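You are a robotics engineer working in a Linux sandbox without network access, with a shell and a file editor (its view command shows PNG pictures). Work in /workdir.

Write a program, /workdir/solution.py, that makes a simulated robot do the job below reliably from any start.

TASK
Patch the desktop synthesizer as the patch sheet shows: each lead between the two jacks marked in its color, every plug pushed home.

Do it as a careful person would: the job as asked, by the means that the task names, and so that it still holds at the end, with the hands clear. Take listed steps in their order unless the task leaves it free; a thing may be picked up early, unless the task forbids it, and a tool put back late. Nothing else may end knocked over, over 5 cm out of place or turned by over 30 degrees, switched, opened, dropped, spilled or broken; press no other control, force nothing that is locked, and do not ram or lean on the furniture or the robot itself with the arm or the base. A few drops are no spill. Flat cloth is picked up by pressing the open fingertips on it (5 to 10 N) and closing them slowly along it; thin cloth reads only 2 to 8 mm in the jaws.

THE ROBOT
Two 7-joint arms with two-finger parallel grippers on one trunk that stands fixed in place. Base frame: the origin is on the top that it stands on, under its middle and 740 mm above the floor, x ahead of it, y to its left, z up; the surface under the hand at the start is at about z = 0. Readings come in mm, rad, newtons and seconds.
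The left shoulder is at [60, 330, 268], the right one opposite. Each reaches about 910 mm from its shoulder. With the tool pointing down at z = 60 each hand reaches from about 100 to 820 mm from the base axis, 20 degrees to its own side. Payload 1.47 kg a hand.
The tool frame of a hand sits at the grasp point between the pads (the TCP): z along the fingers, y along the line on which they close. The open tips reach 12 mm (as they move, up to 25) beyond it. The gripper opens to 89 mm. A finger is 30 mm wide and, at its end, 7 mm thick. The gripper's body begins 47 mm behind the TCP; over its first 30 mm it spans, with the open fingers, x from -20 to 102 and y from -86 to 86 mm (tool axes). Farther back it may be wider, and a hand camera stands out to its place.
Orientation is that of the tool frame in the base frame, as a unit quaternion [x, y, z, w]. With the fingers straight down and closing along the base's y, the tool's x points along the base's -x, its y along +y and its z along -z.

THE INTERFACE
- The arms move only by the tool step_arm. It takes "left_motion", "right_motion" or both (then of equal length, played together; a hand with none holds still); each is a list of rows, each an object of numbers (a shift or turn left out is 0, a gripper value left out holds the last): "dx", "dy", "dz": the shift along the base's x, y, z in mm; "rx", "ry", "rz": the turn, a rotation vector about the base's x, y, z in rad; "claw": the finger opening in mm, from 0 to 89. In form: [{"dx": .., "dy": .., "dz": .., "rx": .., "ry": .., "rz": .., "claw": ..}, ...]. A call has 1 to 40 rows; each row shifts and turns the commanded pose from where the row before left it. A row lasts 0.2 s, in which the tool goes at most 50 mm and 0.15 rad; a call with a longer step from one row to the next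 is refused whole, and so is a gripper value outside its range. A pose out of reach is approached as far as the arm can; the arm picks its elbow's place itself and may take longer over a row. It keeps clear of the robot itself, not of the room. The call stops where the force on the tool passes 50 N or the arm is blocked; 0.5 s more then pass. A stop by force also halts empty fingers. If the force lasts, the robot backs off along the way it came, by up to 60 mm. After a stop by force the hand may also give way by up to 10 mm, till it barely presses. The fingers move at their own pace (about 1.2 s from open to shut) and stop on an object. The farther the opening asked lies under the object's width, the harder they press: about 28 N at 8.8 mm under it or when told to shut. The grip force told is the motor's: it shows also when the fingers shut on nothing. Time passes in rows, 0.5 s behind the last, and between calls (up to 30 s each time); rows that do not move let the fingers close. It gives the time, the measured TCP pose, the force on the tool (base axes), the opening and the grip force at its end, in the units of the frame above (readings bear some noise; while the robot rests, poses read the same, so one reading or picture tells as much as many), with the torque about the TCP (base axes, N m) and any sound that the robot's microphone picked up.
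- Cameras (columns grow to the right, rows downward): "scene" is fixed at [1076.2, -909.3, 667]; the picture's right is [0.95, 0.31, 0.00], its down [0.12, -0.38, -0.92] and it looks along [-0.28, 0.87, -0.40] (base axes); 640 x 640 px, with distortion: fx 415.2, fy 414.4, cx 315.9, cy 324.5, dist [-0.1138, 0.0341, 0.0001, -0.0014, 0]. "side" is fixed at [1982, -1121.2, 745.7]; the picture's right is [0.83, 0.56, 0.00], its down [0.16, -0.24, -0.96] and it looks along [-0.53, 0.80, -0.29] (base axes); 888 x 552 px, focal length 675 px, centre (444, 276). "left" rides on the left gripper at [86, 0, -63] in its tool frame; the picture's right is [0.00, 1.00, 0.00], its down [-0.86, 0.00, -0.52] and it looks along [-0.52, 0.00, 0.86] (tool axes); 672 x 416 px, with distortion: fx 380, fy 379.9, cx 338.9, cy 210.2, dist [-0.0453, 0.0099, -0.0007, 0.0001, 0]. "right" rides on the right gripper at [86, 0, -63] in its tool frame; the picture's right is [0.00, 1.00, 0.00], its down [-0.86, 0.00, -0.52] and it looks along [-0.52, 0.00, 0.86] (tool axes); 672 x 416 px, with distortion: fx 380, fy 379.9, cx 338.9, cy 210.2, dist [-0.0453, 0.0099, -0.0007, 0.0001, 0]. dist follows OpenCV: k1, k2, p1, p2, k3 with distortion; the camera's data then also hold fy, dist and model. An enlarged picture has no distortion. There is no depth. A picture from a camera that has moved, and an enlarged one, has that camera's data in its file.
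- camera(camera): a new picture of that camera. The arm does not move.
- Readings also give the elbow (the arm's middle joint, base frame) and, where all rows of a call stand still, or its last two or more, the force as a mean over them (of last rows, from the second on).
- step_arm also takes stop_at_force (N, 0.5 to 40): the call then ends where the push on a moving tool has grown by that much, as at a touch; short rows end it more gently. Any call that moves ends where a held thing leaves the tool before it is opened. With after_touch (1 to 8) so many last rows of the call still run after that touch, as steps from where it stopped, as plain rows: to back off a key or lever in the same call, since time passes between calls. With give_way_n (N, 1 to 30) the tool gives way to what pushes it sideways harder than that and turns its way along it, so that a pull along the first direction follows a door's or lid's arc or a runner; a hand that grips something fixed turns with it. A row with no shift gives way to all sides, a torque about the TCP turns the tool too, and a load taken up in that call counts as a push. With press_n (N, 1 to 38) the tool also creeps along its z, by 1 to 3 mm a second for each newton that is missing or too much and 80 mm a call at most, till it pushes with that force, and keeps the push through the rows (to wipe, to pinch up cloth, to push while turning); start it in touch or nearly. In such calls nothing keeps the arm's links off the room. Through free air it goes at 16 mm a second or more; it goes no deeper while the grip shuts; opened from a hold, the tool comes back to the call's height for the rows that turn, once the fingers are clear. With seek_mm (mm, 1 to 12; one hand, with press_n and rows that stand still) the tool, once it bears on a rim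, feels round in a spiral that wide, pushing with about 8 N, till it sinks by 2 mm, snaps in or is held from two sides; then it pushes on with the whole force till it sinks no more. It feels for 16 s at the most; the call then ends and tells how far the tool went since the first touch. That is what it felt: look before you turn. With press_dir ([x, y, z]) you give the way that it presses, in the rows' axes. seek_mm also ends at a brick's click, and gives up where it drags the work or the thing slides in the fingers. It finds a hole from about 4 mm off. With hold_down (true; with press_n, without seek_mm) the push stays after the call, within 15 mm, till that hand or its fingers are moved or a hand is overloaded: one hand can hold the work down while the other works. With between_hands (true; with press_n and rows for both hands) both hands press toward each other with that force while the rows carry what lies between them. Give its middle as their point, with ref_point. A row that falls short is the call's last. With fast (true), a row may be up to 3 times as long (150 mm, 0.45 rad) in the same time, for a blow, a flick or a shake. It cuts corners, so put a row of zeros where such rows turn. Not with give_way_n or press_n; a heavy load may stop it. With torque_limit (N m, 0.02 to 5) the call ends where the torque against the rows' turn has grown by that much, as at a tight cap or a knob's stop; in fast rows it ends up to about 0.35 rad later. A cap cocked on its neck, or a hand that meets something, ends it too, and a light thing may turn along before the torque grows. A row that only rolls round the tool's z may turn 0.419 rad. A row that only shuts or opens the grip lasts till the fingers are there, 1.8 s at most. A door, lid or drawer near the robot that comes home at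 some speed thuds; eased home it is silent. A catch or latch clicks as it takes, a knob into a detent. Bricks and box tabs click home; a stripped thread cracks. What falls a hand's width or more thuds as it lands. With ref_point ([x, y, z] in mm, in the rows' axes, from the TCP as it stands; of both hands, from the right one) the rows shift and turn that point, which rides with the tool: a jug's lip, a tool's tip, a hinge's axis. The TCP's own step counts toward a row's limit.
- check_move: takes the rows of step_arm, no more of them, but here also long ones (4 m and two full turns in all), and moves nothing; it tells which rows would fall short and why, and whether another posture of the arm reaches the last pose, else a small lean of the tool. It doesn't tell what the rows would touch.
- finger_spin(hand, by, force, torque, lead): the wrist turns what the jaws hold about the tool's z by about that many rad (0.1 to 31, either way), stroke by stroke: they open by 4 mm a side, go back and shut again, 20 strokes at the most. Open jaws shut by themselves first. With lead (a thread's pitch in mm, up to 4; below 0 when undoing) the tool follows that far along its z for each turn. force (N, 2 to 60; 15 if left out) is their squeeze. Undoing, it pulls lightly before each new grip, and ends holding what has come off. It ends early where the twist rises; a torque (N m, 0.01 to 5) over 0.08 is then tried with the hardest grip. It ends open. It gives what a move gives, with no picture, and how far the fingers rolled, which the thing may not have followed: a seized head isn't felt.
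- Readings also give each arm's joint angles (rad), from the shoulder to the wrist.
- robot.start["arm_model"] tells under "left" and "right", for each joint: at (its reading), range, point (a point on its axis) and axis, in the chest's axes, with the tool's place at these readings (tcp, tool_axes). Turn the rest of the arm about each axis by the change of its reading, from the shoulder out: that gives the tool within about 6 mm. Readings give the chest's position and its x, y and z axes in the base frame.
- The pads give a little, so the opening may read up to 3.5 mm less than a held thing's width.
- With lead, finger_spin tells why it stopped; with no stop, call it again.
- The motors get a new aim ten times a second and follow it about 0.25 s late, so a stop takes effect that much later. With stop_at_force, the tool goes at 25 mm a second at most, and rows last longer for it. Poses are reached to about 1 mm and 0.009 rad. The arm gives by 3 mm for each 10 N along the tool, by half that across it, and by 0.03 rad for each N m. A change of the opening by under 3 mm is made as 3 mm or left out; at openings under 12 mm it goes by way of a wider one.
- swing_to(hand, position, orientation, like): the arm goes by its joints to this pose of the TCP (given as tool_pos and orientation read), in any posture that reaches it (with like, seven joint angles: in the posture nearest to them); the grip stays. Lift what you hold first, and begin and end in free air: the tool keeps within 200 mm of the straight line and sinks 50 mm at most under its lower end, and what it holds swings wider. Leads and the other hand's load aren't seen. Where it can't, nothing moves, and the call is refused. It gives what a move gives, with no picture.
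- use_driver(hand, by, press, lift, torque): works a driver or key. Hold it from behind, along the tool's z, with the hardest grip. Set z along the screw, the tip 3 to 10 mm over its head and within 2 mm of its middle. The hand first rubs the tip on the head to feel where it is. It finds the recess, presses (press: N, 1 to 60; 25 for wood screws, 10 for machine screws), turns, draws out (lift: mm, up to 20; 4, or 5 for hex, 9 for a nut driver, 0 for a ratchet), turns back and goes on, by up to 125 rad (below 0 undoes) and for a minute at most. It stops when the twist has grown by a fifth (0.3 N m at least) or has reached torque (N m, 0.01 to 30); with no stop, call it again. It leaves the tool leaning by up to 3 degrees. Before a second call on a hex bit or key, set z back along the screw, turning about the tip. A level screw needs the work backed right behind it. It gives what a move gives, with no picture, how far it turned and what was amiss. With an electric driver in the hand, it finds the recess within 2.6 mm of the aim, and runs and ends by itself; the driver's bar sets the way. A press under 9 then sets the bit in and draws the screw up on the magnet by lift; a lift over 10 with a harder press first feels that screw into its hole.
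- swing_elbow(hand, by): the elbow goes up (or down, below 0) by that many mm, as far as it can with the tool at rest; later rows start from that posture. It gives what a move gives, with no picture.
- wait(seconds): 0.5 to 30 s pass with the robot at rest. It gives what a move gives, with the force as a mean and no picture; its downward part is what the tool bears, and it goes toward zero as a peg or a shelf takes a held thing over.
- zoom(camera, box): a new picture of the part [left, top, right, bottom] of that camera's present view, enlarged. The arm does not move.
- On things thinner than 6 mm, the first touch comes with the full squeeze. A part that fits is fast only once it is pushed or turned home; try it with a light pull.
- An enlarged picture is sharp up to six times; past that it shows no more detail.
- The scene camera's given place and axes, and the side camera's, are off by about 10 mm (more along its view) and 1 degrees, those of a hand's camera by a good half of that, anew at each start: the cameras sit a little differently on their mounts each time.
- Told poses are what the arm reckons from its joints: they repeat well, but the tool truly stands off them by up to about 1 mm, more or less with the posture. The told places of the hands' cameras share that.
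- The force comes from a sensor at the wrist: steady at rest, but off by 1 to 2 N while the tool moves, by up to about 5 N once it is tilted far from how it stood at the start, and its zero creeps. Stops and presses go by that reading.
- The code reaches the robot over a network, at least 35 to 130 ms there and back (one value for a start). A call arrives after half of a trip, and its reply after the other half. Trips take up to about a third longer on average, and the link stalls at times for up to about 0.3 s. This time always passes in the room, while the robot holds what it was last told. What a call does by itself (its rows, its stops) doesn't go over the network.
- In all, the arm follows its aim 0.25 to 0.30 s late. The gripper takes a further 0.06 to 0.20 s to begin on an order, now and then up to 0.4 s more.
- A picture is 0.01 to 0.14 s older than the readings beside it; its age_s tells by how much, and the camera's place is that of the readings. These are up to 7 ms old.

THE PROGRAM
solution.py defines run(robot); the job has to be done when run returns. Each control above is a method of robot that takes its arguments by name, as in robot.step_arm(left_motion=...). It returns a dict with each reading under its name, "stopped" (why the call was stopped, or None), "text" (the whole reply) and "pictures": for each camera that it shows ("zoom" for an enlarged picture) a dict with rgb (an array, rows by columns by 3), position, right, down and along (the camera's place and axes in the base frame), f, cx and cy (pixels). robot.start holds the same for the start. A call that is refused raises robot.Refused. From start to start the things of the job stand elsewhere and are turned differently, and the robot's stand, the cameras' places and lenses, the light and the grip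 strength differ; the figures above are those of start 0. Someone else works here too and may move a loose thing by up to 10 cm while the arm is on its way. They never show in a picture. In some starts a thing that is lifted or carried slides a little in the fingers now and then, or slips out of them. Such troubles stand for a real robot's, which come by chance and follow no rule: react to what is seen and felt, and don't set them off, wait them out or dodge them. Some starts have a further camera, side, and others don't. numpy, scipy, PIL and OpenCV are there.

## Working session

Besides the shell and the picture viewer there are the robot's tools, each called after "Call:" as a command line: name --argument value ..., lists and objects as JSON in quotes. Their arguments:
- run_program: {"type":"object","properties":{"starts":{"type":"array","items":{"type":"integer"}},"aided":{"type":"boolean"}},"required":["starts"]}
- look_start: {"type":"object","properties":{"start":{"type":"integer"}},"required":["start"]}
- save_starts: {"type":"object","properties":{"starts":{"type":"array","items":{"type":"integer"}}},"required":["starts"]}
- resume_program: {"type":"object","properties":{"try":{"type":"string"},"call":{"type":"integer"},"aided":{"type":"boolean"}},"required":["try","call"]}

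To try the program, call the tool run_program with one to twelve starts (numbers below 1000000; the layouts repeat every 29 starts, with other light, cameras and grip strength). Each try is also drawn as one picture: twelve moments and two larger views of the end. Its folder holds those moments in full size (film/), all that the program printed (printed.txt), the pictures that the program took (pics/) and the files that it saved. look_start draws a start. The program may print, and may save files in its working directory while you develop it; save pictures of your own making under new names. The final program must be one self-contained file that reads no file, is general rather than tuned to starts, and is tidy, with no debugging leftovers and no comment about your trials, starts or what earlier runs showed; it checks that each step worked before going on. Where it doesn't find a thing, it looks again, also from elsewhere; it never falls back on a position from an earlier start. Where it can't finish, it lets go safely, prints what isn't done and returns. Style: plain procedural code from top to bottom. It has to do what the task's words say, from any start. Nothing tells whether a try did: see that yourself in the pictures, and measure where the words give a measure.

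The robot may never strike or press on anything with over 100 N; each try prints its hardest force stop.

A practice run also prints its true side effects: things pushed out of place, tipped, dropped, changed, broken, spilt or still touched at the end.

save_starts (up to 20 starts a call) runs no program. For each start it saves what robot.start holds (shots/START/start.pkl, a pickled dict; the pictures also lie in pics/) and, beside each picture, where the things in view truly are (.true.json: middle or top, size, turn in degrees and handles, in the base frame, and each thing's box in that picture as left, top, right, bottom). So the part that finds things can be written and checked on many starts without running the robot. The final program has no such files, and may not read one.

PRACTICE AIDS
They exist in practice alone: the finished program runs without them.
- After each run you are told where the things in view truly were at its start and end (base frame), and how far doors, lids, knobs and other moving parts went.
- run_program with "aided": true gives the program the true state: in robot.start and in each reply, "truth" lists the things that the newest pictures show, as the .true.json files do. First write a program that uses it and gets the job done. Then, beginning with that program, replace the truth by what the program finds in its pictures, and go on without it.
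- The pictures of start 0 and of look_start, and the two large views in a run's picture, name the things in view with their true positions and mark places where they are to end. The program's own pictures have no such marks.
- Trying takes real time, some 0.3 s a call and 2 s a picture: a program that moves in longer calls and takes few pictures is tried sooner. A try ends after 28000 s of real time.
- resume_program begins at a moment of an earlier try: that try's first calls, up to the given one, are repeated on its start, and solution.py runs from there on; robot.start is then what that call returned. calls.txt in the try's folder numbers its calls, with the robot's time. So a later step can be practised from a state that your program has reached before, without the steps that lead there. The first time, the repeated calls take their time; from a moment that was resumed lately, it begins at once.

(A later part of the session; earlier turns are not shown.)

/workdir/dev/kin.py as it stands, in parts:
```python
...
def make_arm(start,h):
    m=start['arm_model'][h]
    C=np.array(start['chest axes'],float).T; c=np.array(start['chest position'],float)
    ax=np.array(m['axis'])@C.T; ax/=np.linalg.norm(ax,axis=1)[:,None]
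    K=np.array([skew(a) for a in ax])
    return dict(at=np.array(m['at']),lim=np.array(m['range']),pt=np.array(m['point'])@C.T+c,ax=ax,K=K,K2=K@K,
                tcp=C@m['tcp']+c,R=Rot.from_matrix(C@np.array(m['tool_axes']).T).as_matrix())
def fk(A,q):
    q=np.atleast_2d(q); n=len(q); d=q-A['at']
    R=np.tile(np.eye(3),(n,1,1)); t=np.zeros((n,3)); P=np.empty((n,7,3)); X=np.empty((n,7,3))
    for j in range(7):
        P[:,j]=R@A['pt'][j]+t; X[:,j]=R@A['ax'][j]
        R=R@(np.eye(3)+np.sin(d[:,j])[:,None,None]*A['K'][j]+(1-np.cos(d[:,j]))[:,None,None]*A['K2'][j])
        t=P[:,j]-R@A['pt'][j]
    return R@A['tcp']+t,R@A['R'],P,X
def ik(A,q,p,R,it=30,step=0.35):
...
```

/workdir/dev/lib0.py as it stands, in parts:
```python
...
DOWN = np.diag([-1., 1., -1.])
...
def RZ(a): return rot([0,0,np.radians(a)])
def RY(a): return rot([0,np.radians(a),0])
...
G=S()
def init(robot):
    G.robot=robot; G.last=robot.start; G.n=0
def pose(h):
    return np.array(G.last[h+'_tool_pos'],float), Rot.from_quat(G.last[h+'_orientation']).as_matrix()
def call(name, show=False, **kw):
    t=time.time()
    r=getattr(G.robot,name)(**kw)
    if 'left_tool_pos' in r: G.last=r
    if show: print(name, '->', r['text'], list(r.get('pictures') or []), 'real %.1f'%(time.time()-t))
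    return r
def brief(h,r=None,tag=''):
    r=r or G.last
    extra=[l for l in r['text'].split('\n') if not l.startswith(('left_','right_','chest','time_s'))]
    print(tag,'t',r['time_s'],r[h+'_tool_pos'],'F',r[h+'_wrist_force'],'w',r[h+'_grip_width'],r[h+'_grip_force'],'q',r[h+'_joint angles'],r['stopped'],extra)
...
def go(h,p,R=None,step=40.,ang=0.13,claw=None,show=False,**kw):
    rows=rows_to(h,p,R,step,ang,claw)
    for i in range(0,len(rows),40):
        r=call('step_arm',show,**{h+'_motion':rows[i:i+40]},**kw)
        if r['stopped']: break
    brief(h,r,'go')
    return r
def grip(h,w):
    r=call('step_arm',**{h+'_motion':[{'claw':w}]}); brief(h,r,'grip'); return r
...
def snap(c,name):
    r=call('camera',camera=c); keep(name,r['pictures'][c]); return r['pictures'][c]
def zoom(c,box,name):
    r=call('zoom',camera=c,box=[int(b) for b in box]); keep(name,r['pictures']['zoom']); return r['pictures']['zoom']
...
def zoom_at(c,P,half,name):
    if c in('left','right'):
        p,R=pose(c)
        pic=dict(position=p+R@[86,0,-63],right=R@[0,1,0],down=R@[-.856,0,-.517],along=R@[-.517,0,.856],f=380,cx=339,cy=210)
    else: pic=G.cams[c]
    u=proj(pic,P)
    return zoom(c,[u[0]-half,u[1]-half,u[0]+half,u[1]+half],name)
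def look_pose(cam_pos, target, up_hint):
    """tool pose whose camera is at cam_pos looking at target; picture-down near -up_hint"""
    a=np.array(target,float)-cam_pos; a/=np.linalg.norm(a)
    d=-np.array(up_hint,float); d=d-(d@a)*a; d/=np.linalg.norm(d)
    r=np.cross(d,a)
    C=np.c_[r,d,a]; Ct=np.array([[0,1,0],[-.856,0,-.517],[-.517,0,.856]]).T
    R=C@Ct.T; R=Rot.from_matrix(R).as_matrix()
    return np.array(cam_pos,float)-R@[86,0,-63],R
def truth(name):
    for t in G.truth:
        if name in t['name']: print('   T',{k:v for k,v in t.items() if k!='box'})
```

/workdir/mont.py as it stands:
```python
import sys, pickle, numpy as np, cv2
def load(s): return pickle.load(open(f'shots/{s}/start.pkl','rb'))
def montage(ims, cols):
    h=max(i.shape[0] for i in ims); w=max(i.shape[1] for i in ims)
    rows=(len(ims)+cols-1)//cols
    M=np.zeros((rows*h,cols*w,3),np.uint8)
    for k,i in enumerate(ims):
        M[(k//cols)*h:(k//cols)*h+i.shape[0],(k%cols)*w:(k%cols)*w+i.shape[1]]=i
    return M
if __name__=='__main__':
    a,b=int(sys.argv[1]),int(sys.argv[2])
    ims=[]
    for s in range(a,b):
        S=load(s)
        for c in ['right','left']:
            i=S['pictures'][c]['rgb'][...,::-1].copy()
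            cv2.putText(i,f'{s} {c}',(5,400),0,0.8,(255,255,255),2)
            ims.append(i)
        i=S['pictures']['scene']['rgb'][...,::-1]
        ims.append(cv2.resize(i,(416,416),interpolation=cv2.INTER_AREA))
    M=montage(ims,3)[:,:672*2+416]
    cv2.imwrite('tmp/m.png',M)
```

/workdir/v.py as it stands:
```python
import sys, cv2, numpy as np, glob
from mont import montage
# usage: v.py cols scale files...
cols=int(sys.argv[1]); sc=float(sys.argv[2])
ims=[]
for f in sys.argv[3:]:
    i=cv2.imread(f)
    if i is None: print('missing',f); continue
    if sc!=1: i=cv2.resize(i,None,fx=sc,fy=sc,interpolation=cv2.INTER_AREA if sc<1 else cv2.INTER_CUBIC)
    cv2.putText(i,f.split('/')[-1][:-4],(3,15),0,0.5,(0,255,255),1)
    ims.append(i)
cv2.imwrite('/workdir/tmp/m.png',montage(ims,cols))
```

View /workdir/tmp/m.png

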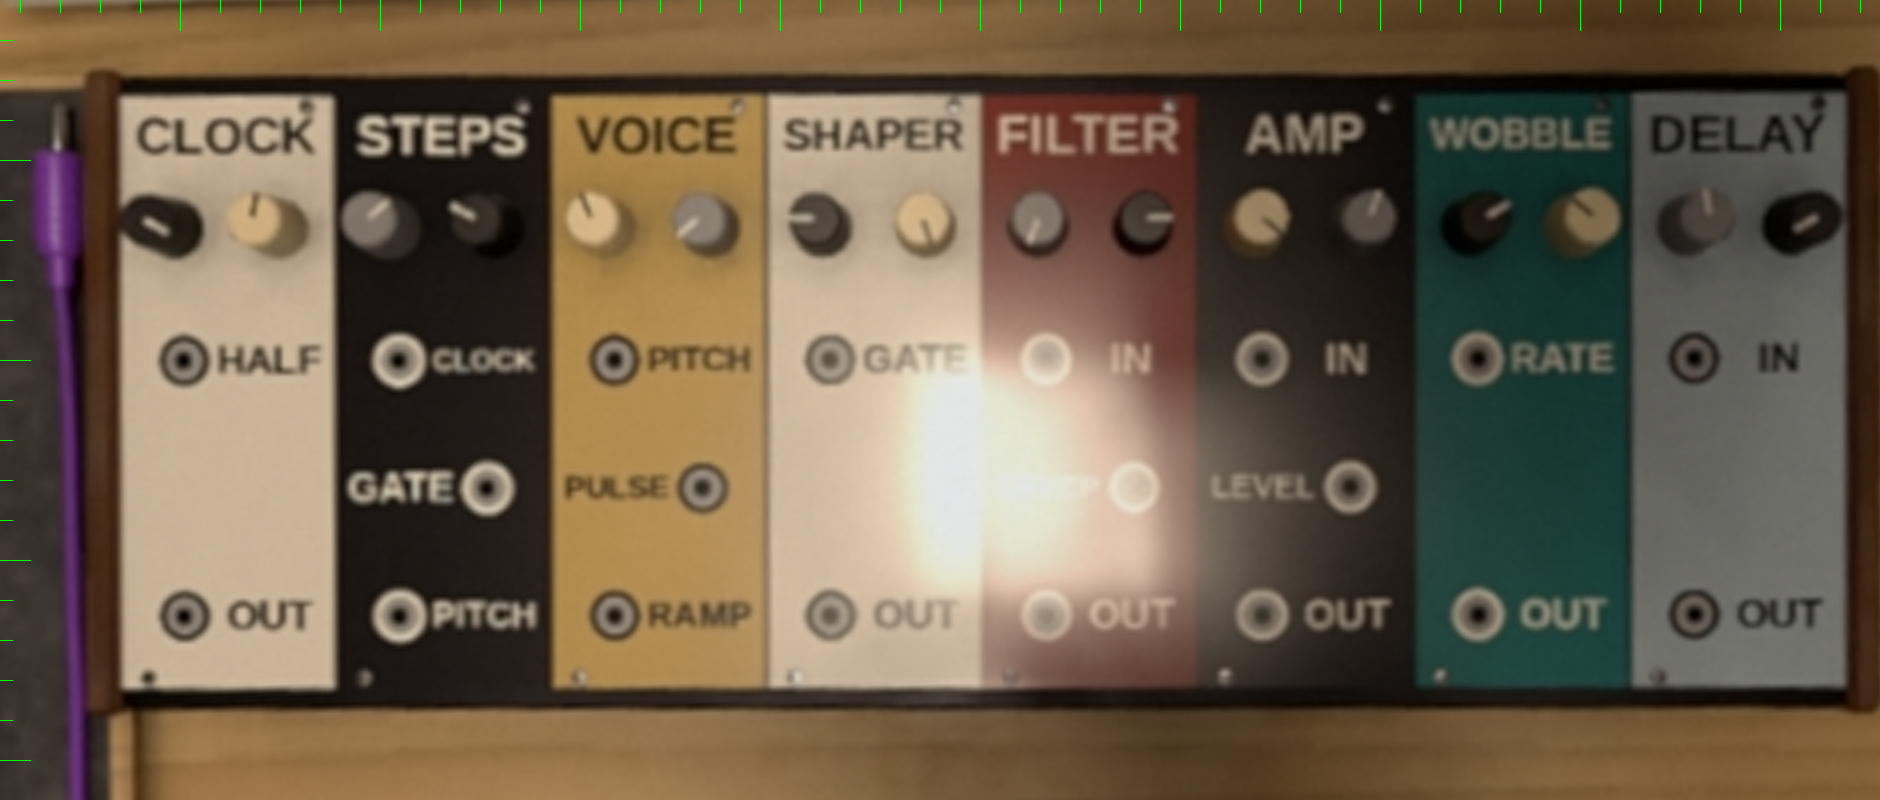

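```bash
cd /workdir && cat > dev/lib1.py <<'EOF'
def jack0(i,row):
    o=np.array([393.05,-85.78,50]); a=np.radians(88.618); u=np.array([np.cos(a),np.sin(a),0]); v=np.cross([0,0,1],u)
    return o+u*(54*i+(22 if row==1 else 0))-v*32*row
def frame(yaw,elev):
    """tool with camera side toward yaw, z leaning toward the camera side by elev degrees from straight down"""
    return RZ(yaw+180)@RY(elev)@DOWN
def best_q(h,p,R,n=60):
    A=G.arm[h]; rng=np.random.default_rng(0)
    q=rng.uniform([-2,-.8,-1,0.8,-2,-1,-3],[2,1,1,2.8,2,2.5,3],(n,7))
    q,e=ik(A,q,np.array(p,float),R,40)
    _,_,P,_=fk(A,q)
    c=e*1e4-P[:,3,2]/300+(q[:,[0,2,4,6]]**2).sum(1)*.05
    return q[c.argmin()]
def swing(h,p,R):
    q=best_q(h,p,R)
    r=call('swing_to',hand=h,position=[float(x) for x in p],orientation=list(Rot.from_matrix(R).as_quat()),like=[float(x) for x in q]); print(np.round(q,2)); brief(h,r,'swing')
def tr(name,c='scene'):
    r=call('camera',camera=c); G.truth=r.get('truth',[]); truth(name)
def setup(robot):
    init(robot); G.arm={h:make_arm(START0,h) if 'arm_model' not in robot.start else make_arm(robot.start,h) for h in('left','right')}
    G.cams={'scene':dict(position=np.array([1076.2,-909.3,667.]),right=np.array([0.952,0.3061,0.]),down=np.array([0.1214,-0.3777,-0.918]),along=np.array([-0.281,0.8739,-0.3967]),f=410,cx=316,cy=324)}
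    np.set_printoptions(precision=2,suppress=True)
EOF
python3 - <<'EOF'
import pickle
S=pickle.load(open('/workdir/shots/0/start.pkl','rb'))
open('/workdir/dev/lib1.py','a').write('START0='+repr({k:S[k] for k in('arm_model','chest axes','chest position')})+'\n')
EOF
cat > dev/e4.py <<'EOF'
def run(robot):
    setup(robot); h='right'
    p,R=look_pose(np.array([620.,250,230]),[480,-80,100],[0,0,1]); swing('left',p,R)
    a=30; g=np.array([-12.4,0,20.5]); s=32
    d=np.array([1,0,0.]); Gp=np.array([643+20.5-s,-177.8,13.5])
    R=frame(0,90-a)
    swing(h,Gp+[0,0,230]-R@g,R)
    go(h,Gp+[0,0,15]-R@g,R,claw=24)
    go(h,Gp+[0,0,-3]-R@g,R,step=3,stop_at_force=3)
    go(h,pose(h)[0]+[0,0,.7])
    zoom_at('scene',[600,-178,30],45,'a1')
    grip(h,0)
    print('grip point',pose(h)[0]+pose(h)[1]@g)
    zoom(h,[240,200,440,380],'a2')
    go(h,[560,-178,200])
    tr('red mini plug')
    R=frame(180,-a); J=jack0(1,0); tipv=g+s*np.array([np.sin(np.radians(a)),0,np.cos(np.radians(a))])
    go(h,[540,-140,330],frame(0,-a))
    tr('red mini plug')
    zoom_at('scene',[500,-130,200],100,'a3')
    go(h,[520,-40,330],frame(-170,-a))
    R=frame(-170,-a)
    zoom_at('scene',[500,-40,200],100,'a4'); snap('left','a5')
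    go(h,np.array([520,-35,200])-R@tipv,R)
    snap('left','a6')
    go(h,J+[0,0,60]-R@tipv,R,step=15)
    snap('left','a7')
    go(h,J+[0,0,6]-R@tipv,R,step=15)
    snap('left','a8'); snap(h,'a9')
    zoom(h,[270,170,410,290],'b1')
    zoom_at('scene',J,35,'b2')
    tr('red mini plug'); print('J',J)
EOF
cat dev/lib0.py dev/kin.py dev/lib1.py dev/e4.py > solution.py
```

```text
(no output)
```

Call:
run_program --starts '[0]' --aided true

```text
start 0: the program ran to its end; ended at 31 s after 26 calls; force stops 0; side effects: skiff lead red a is still touched; picture: runs/006_start0/film.png
truly, at the start (base frame, mm): red mini lead middle [489.0, -176.0, 11.0]; red mini plug middle [643.0, -178.0, 14.0], turned -93.0 degrees; red mini plug middle [336.0, -174.0, 14.0], turned 87.0 degrees; orange mini lead middle [488.0, -240.0, 11.0]; orange mini plug middle [642.0, -242.0, 14.0], turned -93.0 degrees; orange mini plug middle [335.0, -238.0, 14.0], turned 87.0 degrees; yellow mini lead middle [481.0, 430.0, 11.0]; yellow mini plug middle [635.0, 426.0, 14.0], turned -94.0 degrees; yellow mini plug middle [328.0, 434.0, 14.0], turned 86.0 degrees; green mini lead middle [489.0, -208.0, 11.0]; green mini plug middle [642.0, -210.0, 14.0], turned -93.0 degrees; green mini plug middle [335.0, -206.0, 14.0], turned 87.0 degrees; blue mini lead middle [483.0, 494.0, 11.0]; blue mini plug middle [636.0, 490.0, 14.0], turned -94.0 degrees; purple mini lead middle [490.0, -144.0, 11.0]; purple mini plug middle [643.0, -146.0, 14.0], turned -93.0 degrees
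truly, at the end (base frame, mm): red mini lead middle [477.0, -23.0, 66.0]; red mini plug middle [395.0, -31.0, 85.0], turned 11.0 degrees; red mini plug middle [607.0, -34.0, 6.0], turned 178.0 degrees; orange mini lead middle [488.0, -240.0, 11.0]; orange mini plug middle [642.0, -242.0, 14.0], turned -92.0 degrees; orange mini plug middle [335.0, -238.0, 14.0], turned 87.0 degrees; yellow mini lead middle [481.0, 430.0, 11.0]; yellow mini plug middle [635.0, 426.0, 14.0], turned -94.0 degrees; green mini lead middle [489.0, -208.0, 11.0]; green mini plug middle [642.0, -210.0, 14.0], turned -93.0 degrees; green mini plug middle [335.0, -206.0, 14.0], turned 87.0 degrees; blue mini lead middle [483.0, 494.0, 11.0]; blue mini plug middle [636.0, 490.0, 14.0], turned -94.0 degrees; purple mini lead middle [490.0, -144.0, 11.0]; purple mini plug middle [643.0, -146.0, 14.0], turned -92.0 degrees; purple mini plug middle [336.0, -142.0, 14.0], turned 87.0 degrees
 far: 1']
grip point [ 631.15 -177.4    13.76]
go t 13.7 [559.1, -178.5, 199.7] F [-1.9, -0.3, -0.7] w 11.2 27.7 q [0.07, 0.218, 0.576, 2.55, 0.885, -0.833, -0.459] None ["right joints allow a turn about the tool's z of: [4.363, -2.618]", 'stops so far: 1']
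   T {'name': 'red mini plug', 'centre': [582.0, -178.0, 178.0], 'size': [11.0, 11.0, 41.0], 'yaw': -95.0, 'tilt': 90, 'foot_top_z': [173.0, 184.0]}
   T {'name': 'red mini plug', 'centre': [337.0, -174.0, 17.0], 'size': [11.0, 11.0, 41.0], 'yaw': 0.0, 'tilt': 69, 'foot_top_z': [4.0, 29.0]}
go t 18.9 [539.9, -139.6, 330.0] F [1.0, 0.1, 0.9] w 11.2 27.8 q [0.511, 0.908, -0.855, 0.496, 0.773, 2.393, 0.185] None ["right joints allow a turn about the tool's z of: [2.793, -3.316]", 'stops so far: 1']
   T {'name': 'red mini plug', 'centre': [519.0, -139.0, 307.0], 'size': [11.0, 11.0, 41.0], 'yaw': 180.0, 'tilt': 0, 'foot_top_z': [286.0, 327.0]}
   T {'name': 'red mini plug', 'centre': [439.0, -143.0, 119.0], 'size': [11.0, 11.0, 41.0], 'yaw': 1.0, 'tilt': 7, 'foot_top_z': [98.0, 140.0]}
go t 24.3 [519.6, -40.6, 329.6] F [-1.0, -0.6, -0.6] w 11.2 27.9 q [2.007, 1.129, -1.979, 1.984, 1.154, 1.227, 2.84] None ["right joints allow a turn about the tool's z of: [0.175, -6.283]", 'stops so far: 1']
go t 26.0 [498.8, -39.0, 243.0] F [-1.3, -0.4, -0.6] w 11.2 27.6 q [2.145, 1.117, -1.822, 2.192, 1.215, 0.993, 2.824] None ["right joints allow a turn about the tool's z of: [0.0, -6.283]", 'stops so far: 1']
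go t 29.0 [373.9, -35.2, 154.6] F [-0.8, -0.3, -1.1] w 11.2 28.0 q [2.634, 1.119, -1.73, 2.573, 1.265, 0.757, 3.011] None ["right joints allow a turn about the tool's z of: [0.0, -6.283]", 'stops so far: 1']
go t 30.7 [374.5, -35.5, 108.9] F [-1.1, -0.7, -0.7] w 11.2 27.6 q [2.573, 1.0, -1.546, 2.581, 1.349, 0.567, 2.978] stopped in row 4 (right hand): the arm was blocked (forearm on something outside); the commanded pose is now the measured one ["right joints allow a turn about the tool's z of: [0.0, -6.283]", 'the right forearm leant on something, up to 26 N', 'stops so far: 2', 'stopped in row 4 (right hand): the arm was blocked (forearm on something outside); the commanded pose is now the measured one']
   T {'name': 'red mini plug', 'centre': [395.0, -31.0, 85.0], 'size': [11.0, 11.0, 41.0], 'yaw': 11.0, 'tilt': 1, 'foot_top_z': [65.0, 106.0]}
   T {'name': 'red mini plug', 'centre': [607.0, -34.0, 6.0], 'size': [11.0, 11.0, 41.0], 'yaw': 178.0, 'tilt': 89, 'foot_top_z': [0.0, 12.0]}
J [394.35 -31.8   50.  ]
```

```bash
cd /workdir && cut -c1-400 runs/006_start0/printed.txt | sed -n '1,10p'; python3 v.py 3 0.9 runs/006_start0/{a2,a5,a6,a8,a9,b1}.png;cp tmp/m.png tmp/m2.png;  python3 v.py 4 0.7 runs/006_start0/{a1,a3,a4,b2}.png
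```

```text
[-0.38  1.16  0.34  1.23  1.06  1.95 -2.3 ]
swing t 2.2 [520.3, 102.4, 168.1] F [2.6, -0.7, 0.5] w 88.8 0.2 q [-0.105, 0.846, 0.229, 1.382, 0.803, 1.841, -2.325] stopped (left hand): the arm was blocked; the commanded pose is now the measured one ['the left upper arm leant on something, up to 20 N', 'stops so far: 1', 'stopped (left hand): the arm was blocked; the commanded pose is now the measured one']
[ 0.09  0.18  0.51  2.26  1.15 -0.61 -0.82]
swing t 5.4 [619.7, -178.2, 264.3] F [-1.9, 0.0, -0.2] w 88.8 0.0 q [0.091, 0.176, 0.506, 2.271, 1.134, -0.614, -0.81] None ['stops so far: 1']
go t 7.2 [620.6, -177.4, 50.1] F [-1.8, -0.2, -0.7] w 24.4 0.0 q [0.073, 0.84, 0.445, 2.251, 0.552, -1.101, -0.384] None ["right joints allow a turn about the tool's z of: [4.887, -5.411]", 'stops so far: 1']
go t 9.5 [619.3, -177.4, 33.7] F [-2.1, -0.5, 0.0] w 24.4 0.1 q [0.087, 0.897, 0.424, 2.227, 0.522, -1.138, -0.37] stopped in row 7 (right hand): the force on the tool changed by as much as was asked; the commanded pose now lies on the row's line, as far along as the tool got ["right joints allow a turn about the tool's z of: [4.887, -5.411]", 'stops so far: 1', "stopped in row 7 (right hand): the
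go t 10.3 [619.5, -177.2, 34.7] F [-2.0, -0.2, -0.7] w 24.4 0.0 q [0.087, 0.894, 0.426, 2.229, 0.524, -1.136, -0.37] None ["right joints allow a turn about the tool's z of: [4.887, -5.411]", 'stops so far: 1']
grip t 11.9 [619.5, -177.3, 34.7] F [-1.9, 0.0, -0.9] w 11.2 28.0 q [0.086, 0.894, 0.426, 2.229, 0.524, -1.136, -0.37] None ["right joints allow a turn about the tool's z of: [4.887, -5.411]", 'stops so far: 1']
grip point [ 631.15 -177.4    13.76]
go t 13.7 [559.1, -178.5, 199.7] F [-1.9, -0.3, -0.7] w 11.2 27.7 q [0.07, 0.218, 0.576, 2.55, 0.885, -0.833, -0.459] None ["right joints allow a turn about the tool's z of: [4.363, -2.618]", 'stops so far: 1']
```

View /workdir/tmp/m2.png

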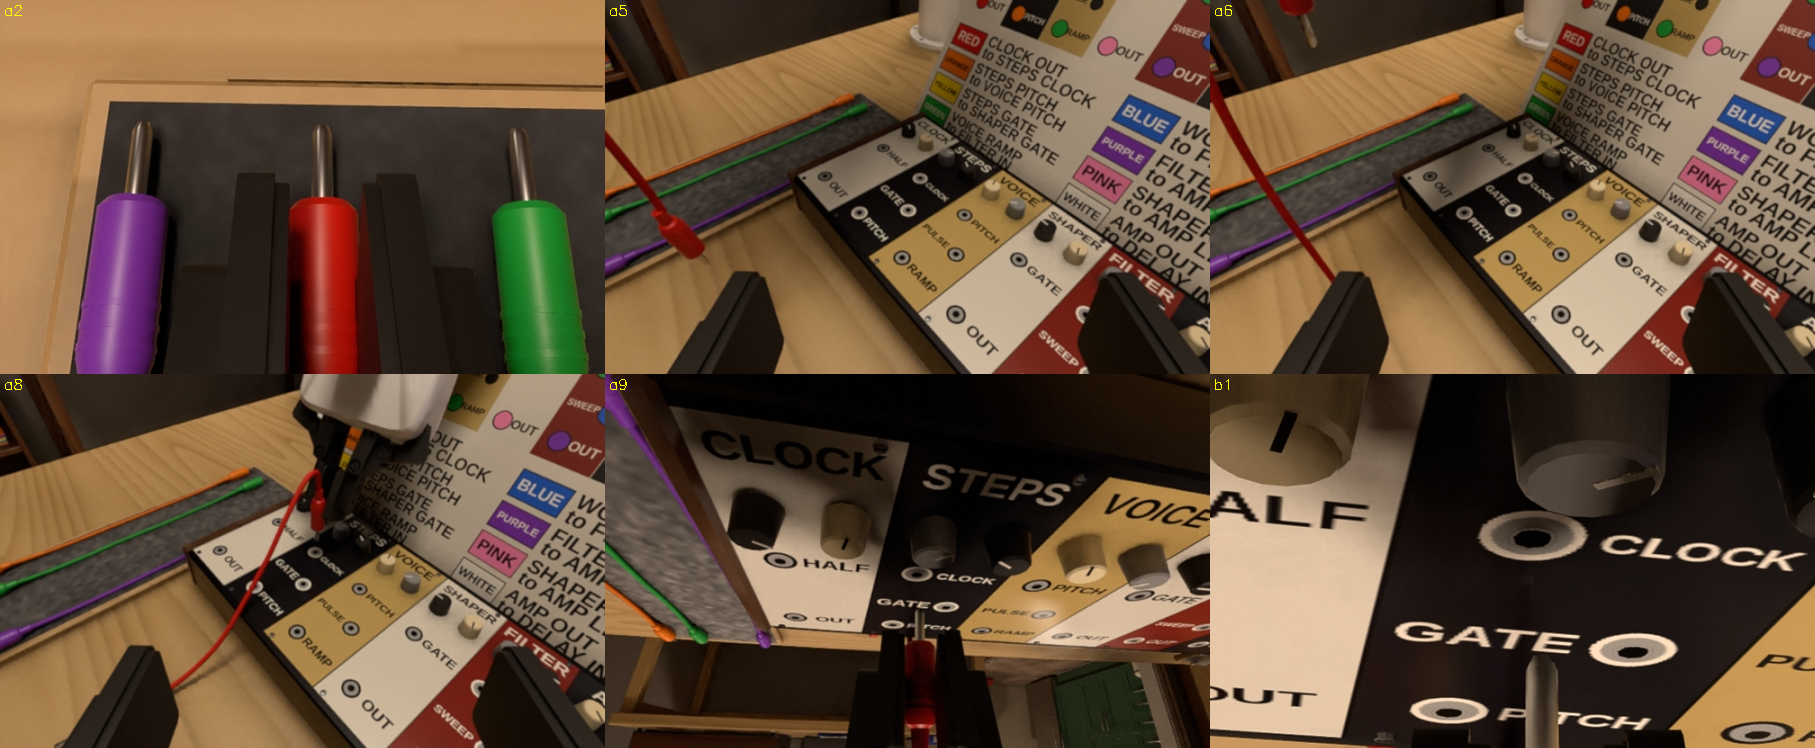

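View /workdir/tmp/m.png

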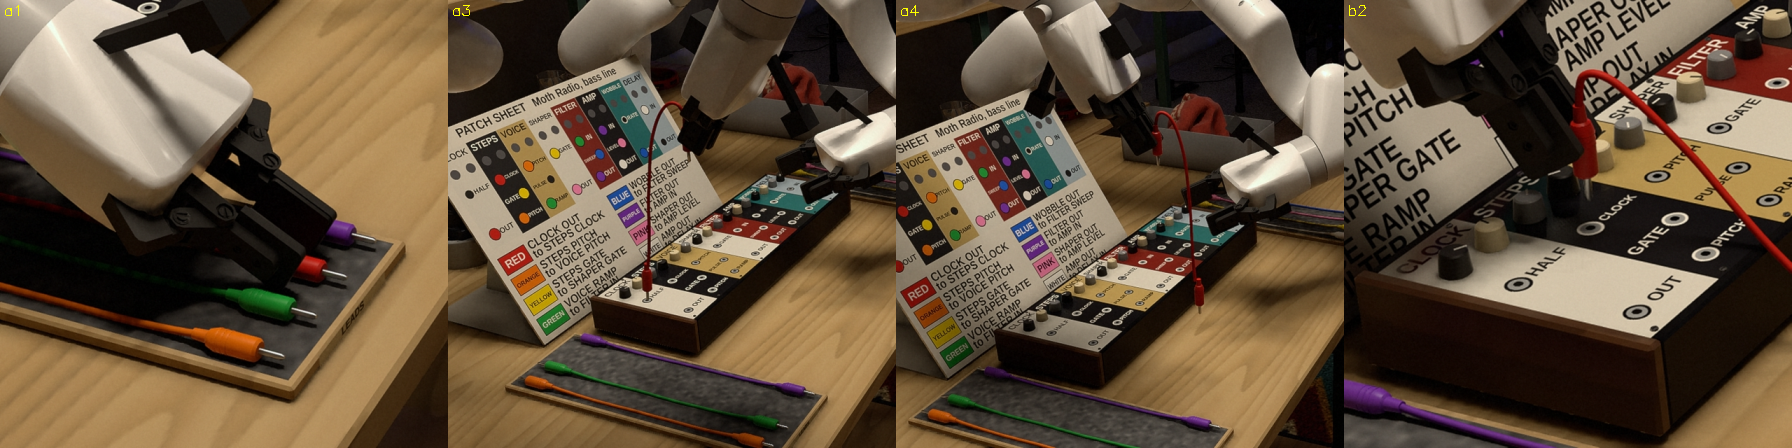

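```bash
cd /workdir && cat > dev/e5.py <<'EOF'
def swq(h,q):
    p,R,_,_=fk(G.arm[h],q)
    r=call('swing_to',hand=h,position=[float(x) for x in p[0]],orientation=list(Rot.from_matrix(R[0]).as_quat()),like=[float(x) for x in q]); brief(h,r,'swq')
def run(robot):
    setup(robot)
    swq('right',[0,-0.3,0,1.9,0,1.2,0])
    swq('right',[0.28,0,0,1.57,0,1.57,0])
    zoom('scene',[0,100,320,420],'a0')
    call('zoom',camera='side',box=[0,60,300,360]); 
    swq('left',[0,0,0,1.57,0,1.57,0])
    p,R=look_pose(np.array([330.,450,420]),[260,-330,330],[0,0,1]); swing('left',p,R)
    swq('right',[0,0,0,1.57,0,1.57,0]); snap('left','a1')
    swq('right',[-1.57,0,0,1.57,0,1.57,0]); snap('left','a2')
    swq('right',[-1.57,-0.3,0,0.8,0,1.1,0]); snap('left','a3')
    swq('right',[-1.57,0,0,2.9,0,1.57,0]); snap('left','a4')
    swq('right',[0,0,0,1.57,1.57,1.57,0]); snap('left','a5')
    swq('right',[0,0,0,1.57,-1.57,0,0]); snap('left','a6')
    swq('right',[0,0,0,1.57,0,1.57,0])
    swq('left',[0,0,0,1.57,0,1.57,0])
    p,R=look_pose(np.array([330.,-450,420]),[260,330,330],[0,0,1]); swing('right',p,R)
    snap('right','a7')
    swq('left',[-1.57,0,0,1.57,0,1.57,0]); snap('right','a8')
    swq('left',[-1.57,0,0,2.9,0,1.57,0]); snap('right','a9')
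EOF
cat dev/lib0.py dev/kin.py dev/lib1.py dev/e5.py > solution.py
```

```text
(no output)
```

Call:
run_program --starts '[0]' --aided true

```text
start 0: the program crashed; ended at 9 s after 6 calls; force stops 0; side effects: none; picture: runs/007_start0/film.png
truly, at the start (base frame, mm): red mini lead middle [489.0, -176.0, 11.0]; red mini plug middle [643.0, -178.0, 14.0], turned -93.0 degrees; red mini plug middle [336.0, -174.0, 14.0], turned 87.0 degrees; orange mini lead middle [488.0, -240.0, 11.0]; orange mini plug middle [642.0, -242.0, 14.0], turned -93.0 degrees; orange mini plug middle [335.0, -238.0, 14.0], turned 87.0 degrees; yellow mini lead middle [481.0, 430.0, 11.0]; yellow mini plug middle [635.0, 426.0, 14.0], turned -94.0 degrees; yellow mini plug middle [328.0, 434.0, 14.0], turned 86.0 degrees; green mini lead middle [489.0, -208.0, 11.0]; green mini plug middle [642.0, -210.0, 14.0], turned -93.0 degrees; green mini plug middle [335.0, -206.0, 14.0], turned 87.0 degrees; blue mini lead middle [483.0, 494.0, 11.0]; blue mini plug middle [636.0, 490.0, 14.0], turned -94.0 degrees; purple mini lead middle [490.0, -144.0, 11.0]; purple mini plug middle [643.0, -146.0, 14.0], turned -93.0 degrees
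truly, at the end (base frame, mm): red mini lead middle [489.0, -176.0, 11.0]; red mini plug middle [643.0, -178.0, 14.0], turned -93.0 degrees; red mini plug middle [336.0, -174.0, 14.0], turned 87.0 degrees; orange mini lead middle [488.0, -240.0, 11.0]; orange mini plug middle [642.0, -242.0, 14.0], turned -93.0 degrees; orange mini plug middle [335.0, -238.0, 14.0], turned 87.0 degrees; yellow mini lead middle [481.0, 430.0, 11.0]; yellow mini plug middle [635.0, 426.0, 14.0], turned -94.0 degrees; yellow mini plug middle [328.0, 434.0, 14.0], turned 86.0 degrees; green mini lead middle [489.0, -208.0, 11.0]; green mini plug middle [642.0, -210.0, 14.0], turned -93.0 degrees; green mini plug middle [335.0, -206.0, 14.0], turned 87.0 degrees; blue mini lead middle [483.0, 494.0, 11.0]; blue mini plug middle [636.0, 490.0, 14.0], turned -94.0 degrees; blue mini plug middle [329.0, 498.0, 14.0], turned 86.0 degrees; purple mini lead middle [490.0, -144.0, 11.0]
swq t 3.5 [522.4, -329.8, 424.3] F [-1.0, 0.1, -0.5] w 88.8 0.2 q [0.023, -0.298, -0.017, 1.897, -0.01, 1.204, 0.007] None []
swq t 4.7 [512.8, -199.4, 391.8] F [0.2, 0.1, 0.2] w 88.8 0.1 q [0.155, -0.005, 0.126, 1.578, -0.002, 1.562, 0.003] None []
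swq t 8.5 [531.7, 330.0, 391.9] F [0.0, 0.0, -0.2] w 88.8 0.1 q [0.237, 0.002, -0.239, 1.569, 0.002, 1.571, -0.002] None []
Traceback (most recent call last):
  File "solution.py", line 133, in run
    p,R=look_pose(np.array([330.,450,420]),[260,-330,330],[0,0,1]); swing('left',p,R)
                                                                    ~~~~~^^^^^^^^^^^^
  File "solution.py", line 115, in swing
    r=call('swing_to',hand=h,position=[float(x) for x in p],orientation=list(Rot.from_matrix(R).as_quat()),like=[float(x) for x in q]); print(np.round(q,2)); brief(h,r,'swing')
  File "solution.py", line 18, in call
    r=getattr(G.robot,name)(**kw)
Refused: it found no way there; nothing moved
```

```bash
cd /workdir && cat >> dev/lib1.py <<'EOF'
def swq(h,q,depth=0):
    q=np.array(q,float); p,R,_,_=fk(G.arm[h],q)
    try:
        r=call('swing_to',hand=h,position=[float(x) for x in p[0]],orientation=list(Rot.from_matrix(R[0]).as_quat()),like=[float(x) for x in q]); brief(h,r,'swq')
    except G.robot.Refused as e:
        print('refused',e,q)
        if depth>2: return
        swq(h,(q+G.last[h+'_joint angles'])/2,depth+1); swq(h,q,depth+1)
def swing(h,p,R): swq(h,best_q(h,p,R))
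EOF
sed -i '1,3d' dev/e5.py; cat dev/lib0.py dev/kin.py dev/lib1.py dev/e5.py > solution.py
```

```text
(no output)
```

Call:
run_program --starts '[0]' --aided true

```text
start 0: the program ran to its end; ended at 57 s after 50 calls; force stops 0; side effects: merch bin is still touched; merch bin does not stay where it was left; picture: runs/008_start0/film.png
truly, at the start (base frame, mm): red mini lead middle [489.0, -176.0, 11.0]; red mini plug middle [643.0, -178.0, 14.0], turned -93.0 degrees; red mini plug middle [336.0, -174.0, 14.0], turned 87.0 degrees; orange mini lead middle [488.0, -240.0, 11.0]; orange mini plug middle [642.0, -242.0, 14.0], turned -93.0 degrees; orange mini plug middle [335.0, -238.0, 14.0], turned 87.0 degrees; yellow mini lead middle [481.0, 430.0, 11.0]; yellow mini plug middle [635.0, 426.0, 14.0], turned -94.0 degrees; yellow mini plug middle [328.0, 434.0, 14.0], turned 86.0 degrees; green mini lead middle [489.0, -208.0, 11.0]; green mini plug middle [642.0, -210.0, 14.0], turned -93.0 degrees; green mini plug middle [335.0, -206.0, 14.0], turned 87.0 degrees; blue mini lead middle [483.0, 494.0, 11.0]; blue mini plug middle [636.0, 490.0, 14.0], turned -94.0 degrees; purple mini lead middle [490.0, -144.0, 11.0]; purple mini plug middle [643.0, -146.0, 14.0], turned -93.0 degrees
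truly, at the end (base frame, mm): red mini lead middle [489.0, -176.0, 11.0]; red mini plug middle [643.0, -178.0, 14.0], turned -93.0 degrees; red mini plug middle [336.0, -174.0, 14.0], turned 87.0 degrees; orange mini lead middle [488.0, -240.0, 11.0]; orange mini plug middle [642.0, -242.0, 14.0], turned -93.0 degrees; orange mini plug middle [335.0, -238.0, 14.0], turned 87.0 degrees; yellow mini lead middle [481.0, 430.0, 11.0]; yellow mini plug middle [635.0, 426.0, 14.0], turned -94.0 degrees; yellow mini plug middle [328.0, 434.0, 14.0], turned 86.0 degrees; green mini lead middle [489.0, -208.0, 11.0]; green mini plug middle [642.0, -210.0, 14.0], turned -93.0 degrees; green mini plug middle [335.0, -206.0, 14.0], turned 87.0 degrees; blue mini lead middle [483.0, 494.0, 11.0]; blue mini plug middle [636.0, 490.0, 14.0], turned -94.0 degrees; blue mini plug middle [329.0, 498.0, 14.0], turned 86.0 degrees; purple mini lead middle [490.0, -144.0, 11.0]
.9, 147.8] F [0.2, -1.1, 0.0] w 88.8 0.1 q [-1.447, -0.073, -0.119, 2.374, -0.009, 1.452, 0.01] None []
refused it found no way there; nothing moved [-1.57  0.    0.    2.9   0.    1.57  0.  ]
swq t 28.1 [59.7, -454.0, 107.5] F [0.3, -1.8, 0.4] w 88.8 0.1 q [-1.422, -0.037, -0.147, 2.635, -0.005, 1.515, 0.003] None []
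refused it found no way there; nothing moved [-1.57  0.    0.    2.9   0.    1.57  0.  ]
swq t 32.0 [531.9, -84.1, 637.9] F [0.4, -2.0, 1.2] w 88.8 0.0 q [-0.229, 0.005, 0.227, 1.566, 1.569, 1.573, -0.002] None []
swq t 36.4 [702.2, -254.2, 638.7] F [-2.4, -0.3, -0.3] w 88.8 0.1 q [-0.223, 0.002, 0.223, 1.566, -1.588, 0.0, 0.021] None []
swq t 39.1 [531.8, -330.9, 391.9] F [0.0, -0.3, -0.2] w 88.8 0.1 q [-0.199, 0.0, 0.199, 1.573, -0.005, 1.566, 0.003] None []
swq t 42.8 [531.1, 329.7, 392.1] F [-0.1, 0.1, -0.2] w 88.8 0.0 q [-0.124, 0.0, 0.126, 1.571, -0.002, 1.569, -0.002] None []
refused it found no way there; nothing moved [-0.69  0.17 -0.17  2.32  1.01  2.49 -2.56]
swq t 45.9 [369.5, -337.5, 291.0] F [1.4, -1.5, 1.1] w 88.8 0.1 q [-0.436, 0.087, 0.002, 1.944, 0.506, 2.026, -1.279] None []
refused it found no way there; nothing moved [-0.69  0.17 -0.17  2.32  1.01  2.49 -2.56]
swq t 47.5 [333.0, -330.1, 319.8] F [0.9, -2.3, 1.7] w 88.8 0.1 q [-0.574, 0.129, -0.073, 2.131, 0.756, 2.255, -1.922] None []
refused it found no way there; nothing moved [-0.69  0.17 -0.17  2.32  1.01  2.49 -2.56]
swq t 48.8 [326.4, -338.5, 343.6] F [0.8, -1.8, 1.9] w 88.8 0.0 q [-0.649, 0.15, -0.106, 2.222, 0.881, 2.368, -2.239] None []
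swq t 50.0 [322.0, -357.1, 368.4] F [0.4, -2.0, 1.7] w 88.8 0.1 q [-0.726, 0.171, -0.138, 2.318, 1.009, 2.482, -2.559] None []
swq t 53.3 [61.8, 801.8, 392.0] F [-0.1, 0.1, 0.0] w 88.8 0.0 q [-0.885, 0.0, -0.682, 1.571, 0.002, 1.567, 0.0] None []
refused it found no way there; nothing moved [-1.57  0.    0.    2.9   0.    1.57  0.  ]
swq t 55.1 [62.4, 607.7, 169.5] F [1.0, -0.6, -0.9] w 88.8 0.0 q [-0.876, -0.002, -0.691, 2.236, 0.005, 1.571, -0.003] None []
refused it found no way there; nothing moved [-1.57  0.    0.    2.9   0.    1.57  0.  ]
swq t 56.4 [62.9, 472.2, 121.6] F [1.1, 2.4, 16.0] w 88.8 0.0 q [-0.873, -0.086, -0.695, 2.588, -0.024, 1.55, 0.045] None []
refused it found no way there; nothing moved [-1.57  0.    0.    2.9   0.    1.57  0.  ]
refused it found no way there; nothing moved [-1.22 -0.04 -0.35  2.74 -0.01  1.56  0.02]
refused it found no way there; nothing moved [-1.57  0.    0.    2.9   0.    1.57  0.  ]
```

```bash
cd /workdir && cat > tmp/ov.py <<'EOF'
import sys; sys.path[:0]=['.','dev']
from kin import *
from mont import *
import pickle,cv2
S=load(0); A={h:make_arm(S,h) for h in('left','right')}
m=np.r_[-5.49,2.38,11.26,np.radians([.41,-.4,-.21])]
def proj(p,P,m):
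    C=Rot.from_matrix(np.c_[p['right'],p['down'],p['along']]).as_matrix(); o=p['position']+C@m[:3]; C=C@Rot.from_rotvec(m[3:6]).as_matrix()
    d=(P-o)@C; x=d[...,0]/d[...,2]; y=d[...,1]/d[...,2]
    if 'dist' in p:
        k1,k2,p1,p2,k3=p['dist']; r=x*x+y*y; s=1+k1*r+k2*r*r; x,y=x*s,y*s
    return np.stack([p['cx']+p['f']*x,p['cy']+p['f']*y],-1),p['f']/d[...,2]
def frames(A,q):
    d=q-A['at']; R=np.eye(3); t=np.zeros(3); out=[(R,t)]
    for j in range(7):
        P=R@A['pt'][j]+t; R=R@Rot.from_rotvec(A['ax'][j]*d[j]).as_matrix(); t=P-R@A['pt'][j]; out.append((R,t))
    return out
# link, from, to, radius  (arm upright, relative to shoulder)
CAPS=[(0,(0,0,-268),(0,0,-110),52),(1,(0,0,-110),(0,0,0),50),(1,(0,0,0),(0,50,0),50),(2,(0,75,0),(0,70,70),50),(2,(0,70,70),(0,0,170),48),(3,(0,0,170),(20,0,240),48),(3,(20,0,240),(52,-10,293),48),
 (3,(52,-10,293),(52,-40,293),46),(4,(52,40,293),(10,50,350),46),(4,(10,50,350),(-25,0,440),44),(5,(-25,0,440),(-25,0,520),42),(5,(-25,0,520),(-25,50,635),40),(6,(-25,0,635),(-101,0,635),42),(6,(-101,0,620),(-101,0,730),42)]
ims=[]
for n,h in [('a1','right'),('a2','right'),('a3','right'),('a4','right'),('a5','right'),('a6','right'),('a7','left'),('a8','left'),('a0','right')]:
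    p=pickle.load(open(f'runs/008_start0/{n}.pkl','rb')); im=p['rgb'][...,::-1].copy()
    im=np.clip(255*(im/255.)**.7,0,255).astype(np.uint8)
    if n=='a0': im=im[:416]
    q=np.array(p['state'][h+'_joint angles']); F=frames(A[h],q); F0=frames(A[h],np.zeros(7)); sh=A[h]['pt'][0]
    for l,a,b,r in CAPS:
        for s in np.linspace(0,1,2):
            x=sh+np.array(a)*(1-s)+np.array(b)*s; x=F0[l][0].T@(x-F0[l][1]); x=F[l][0]@x+F[l][1]
            u,k=proj(p,x,m*(h=='right')*(n!='a0'))
            cv2.circle(im,tuple(u.astype(int)),int(r*k),[(0,0,255),(0,255,0),(255,0,0),(0,255,255),(255,0,255),(255,255,0),(0,128,255)][l],1)
    cv2.putText(im,n+str(np.round(q,1)),(3,15),0,0.5,(0,255,255),1); ims.append(im)
cv2.imwrite('tmp/m.png',montage(ims,3))
EOF
python3 tmp/ov.py
```

```text
(no output)
```

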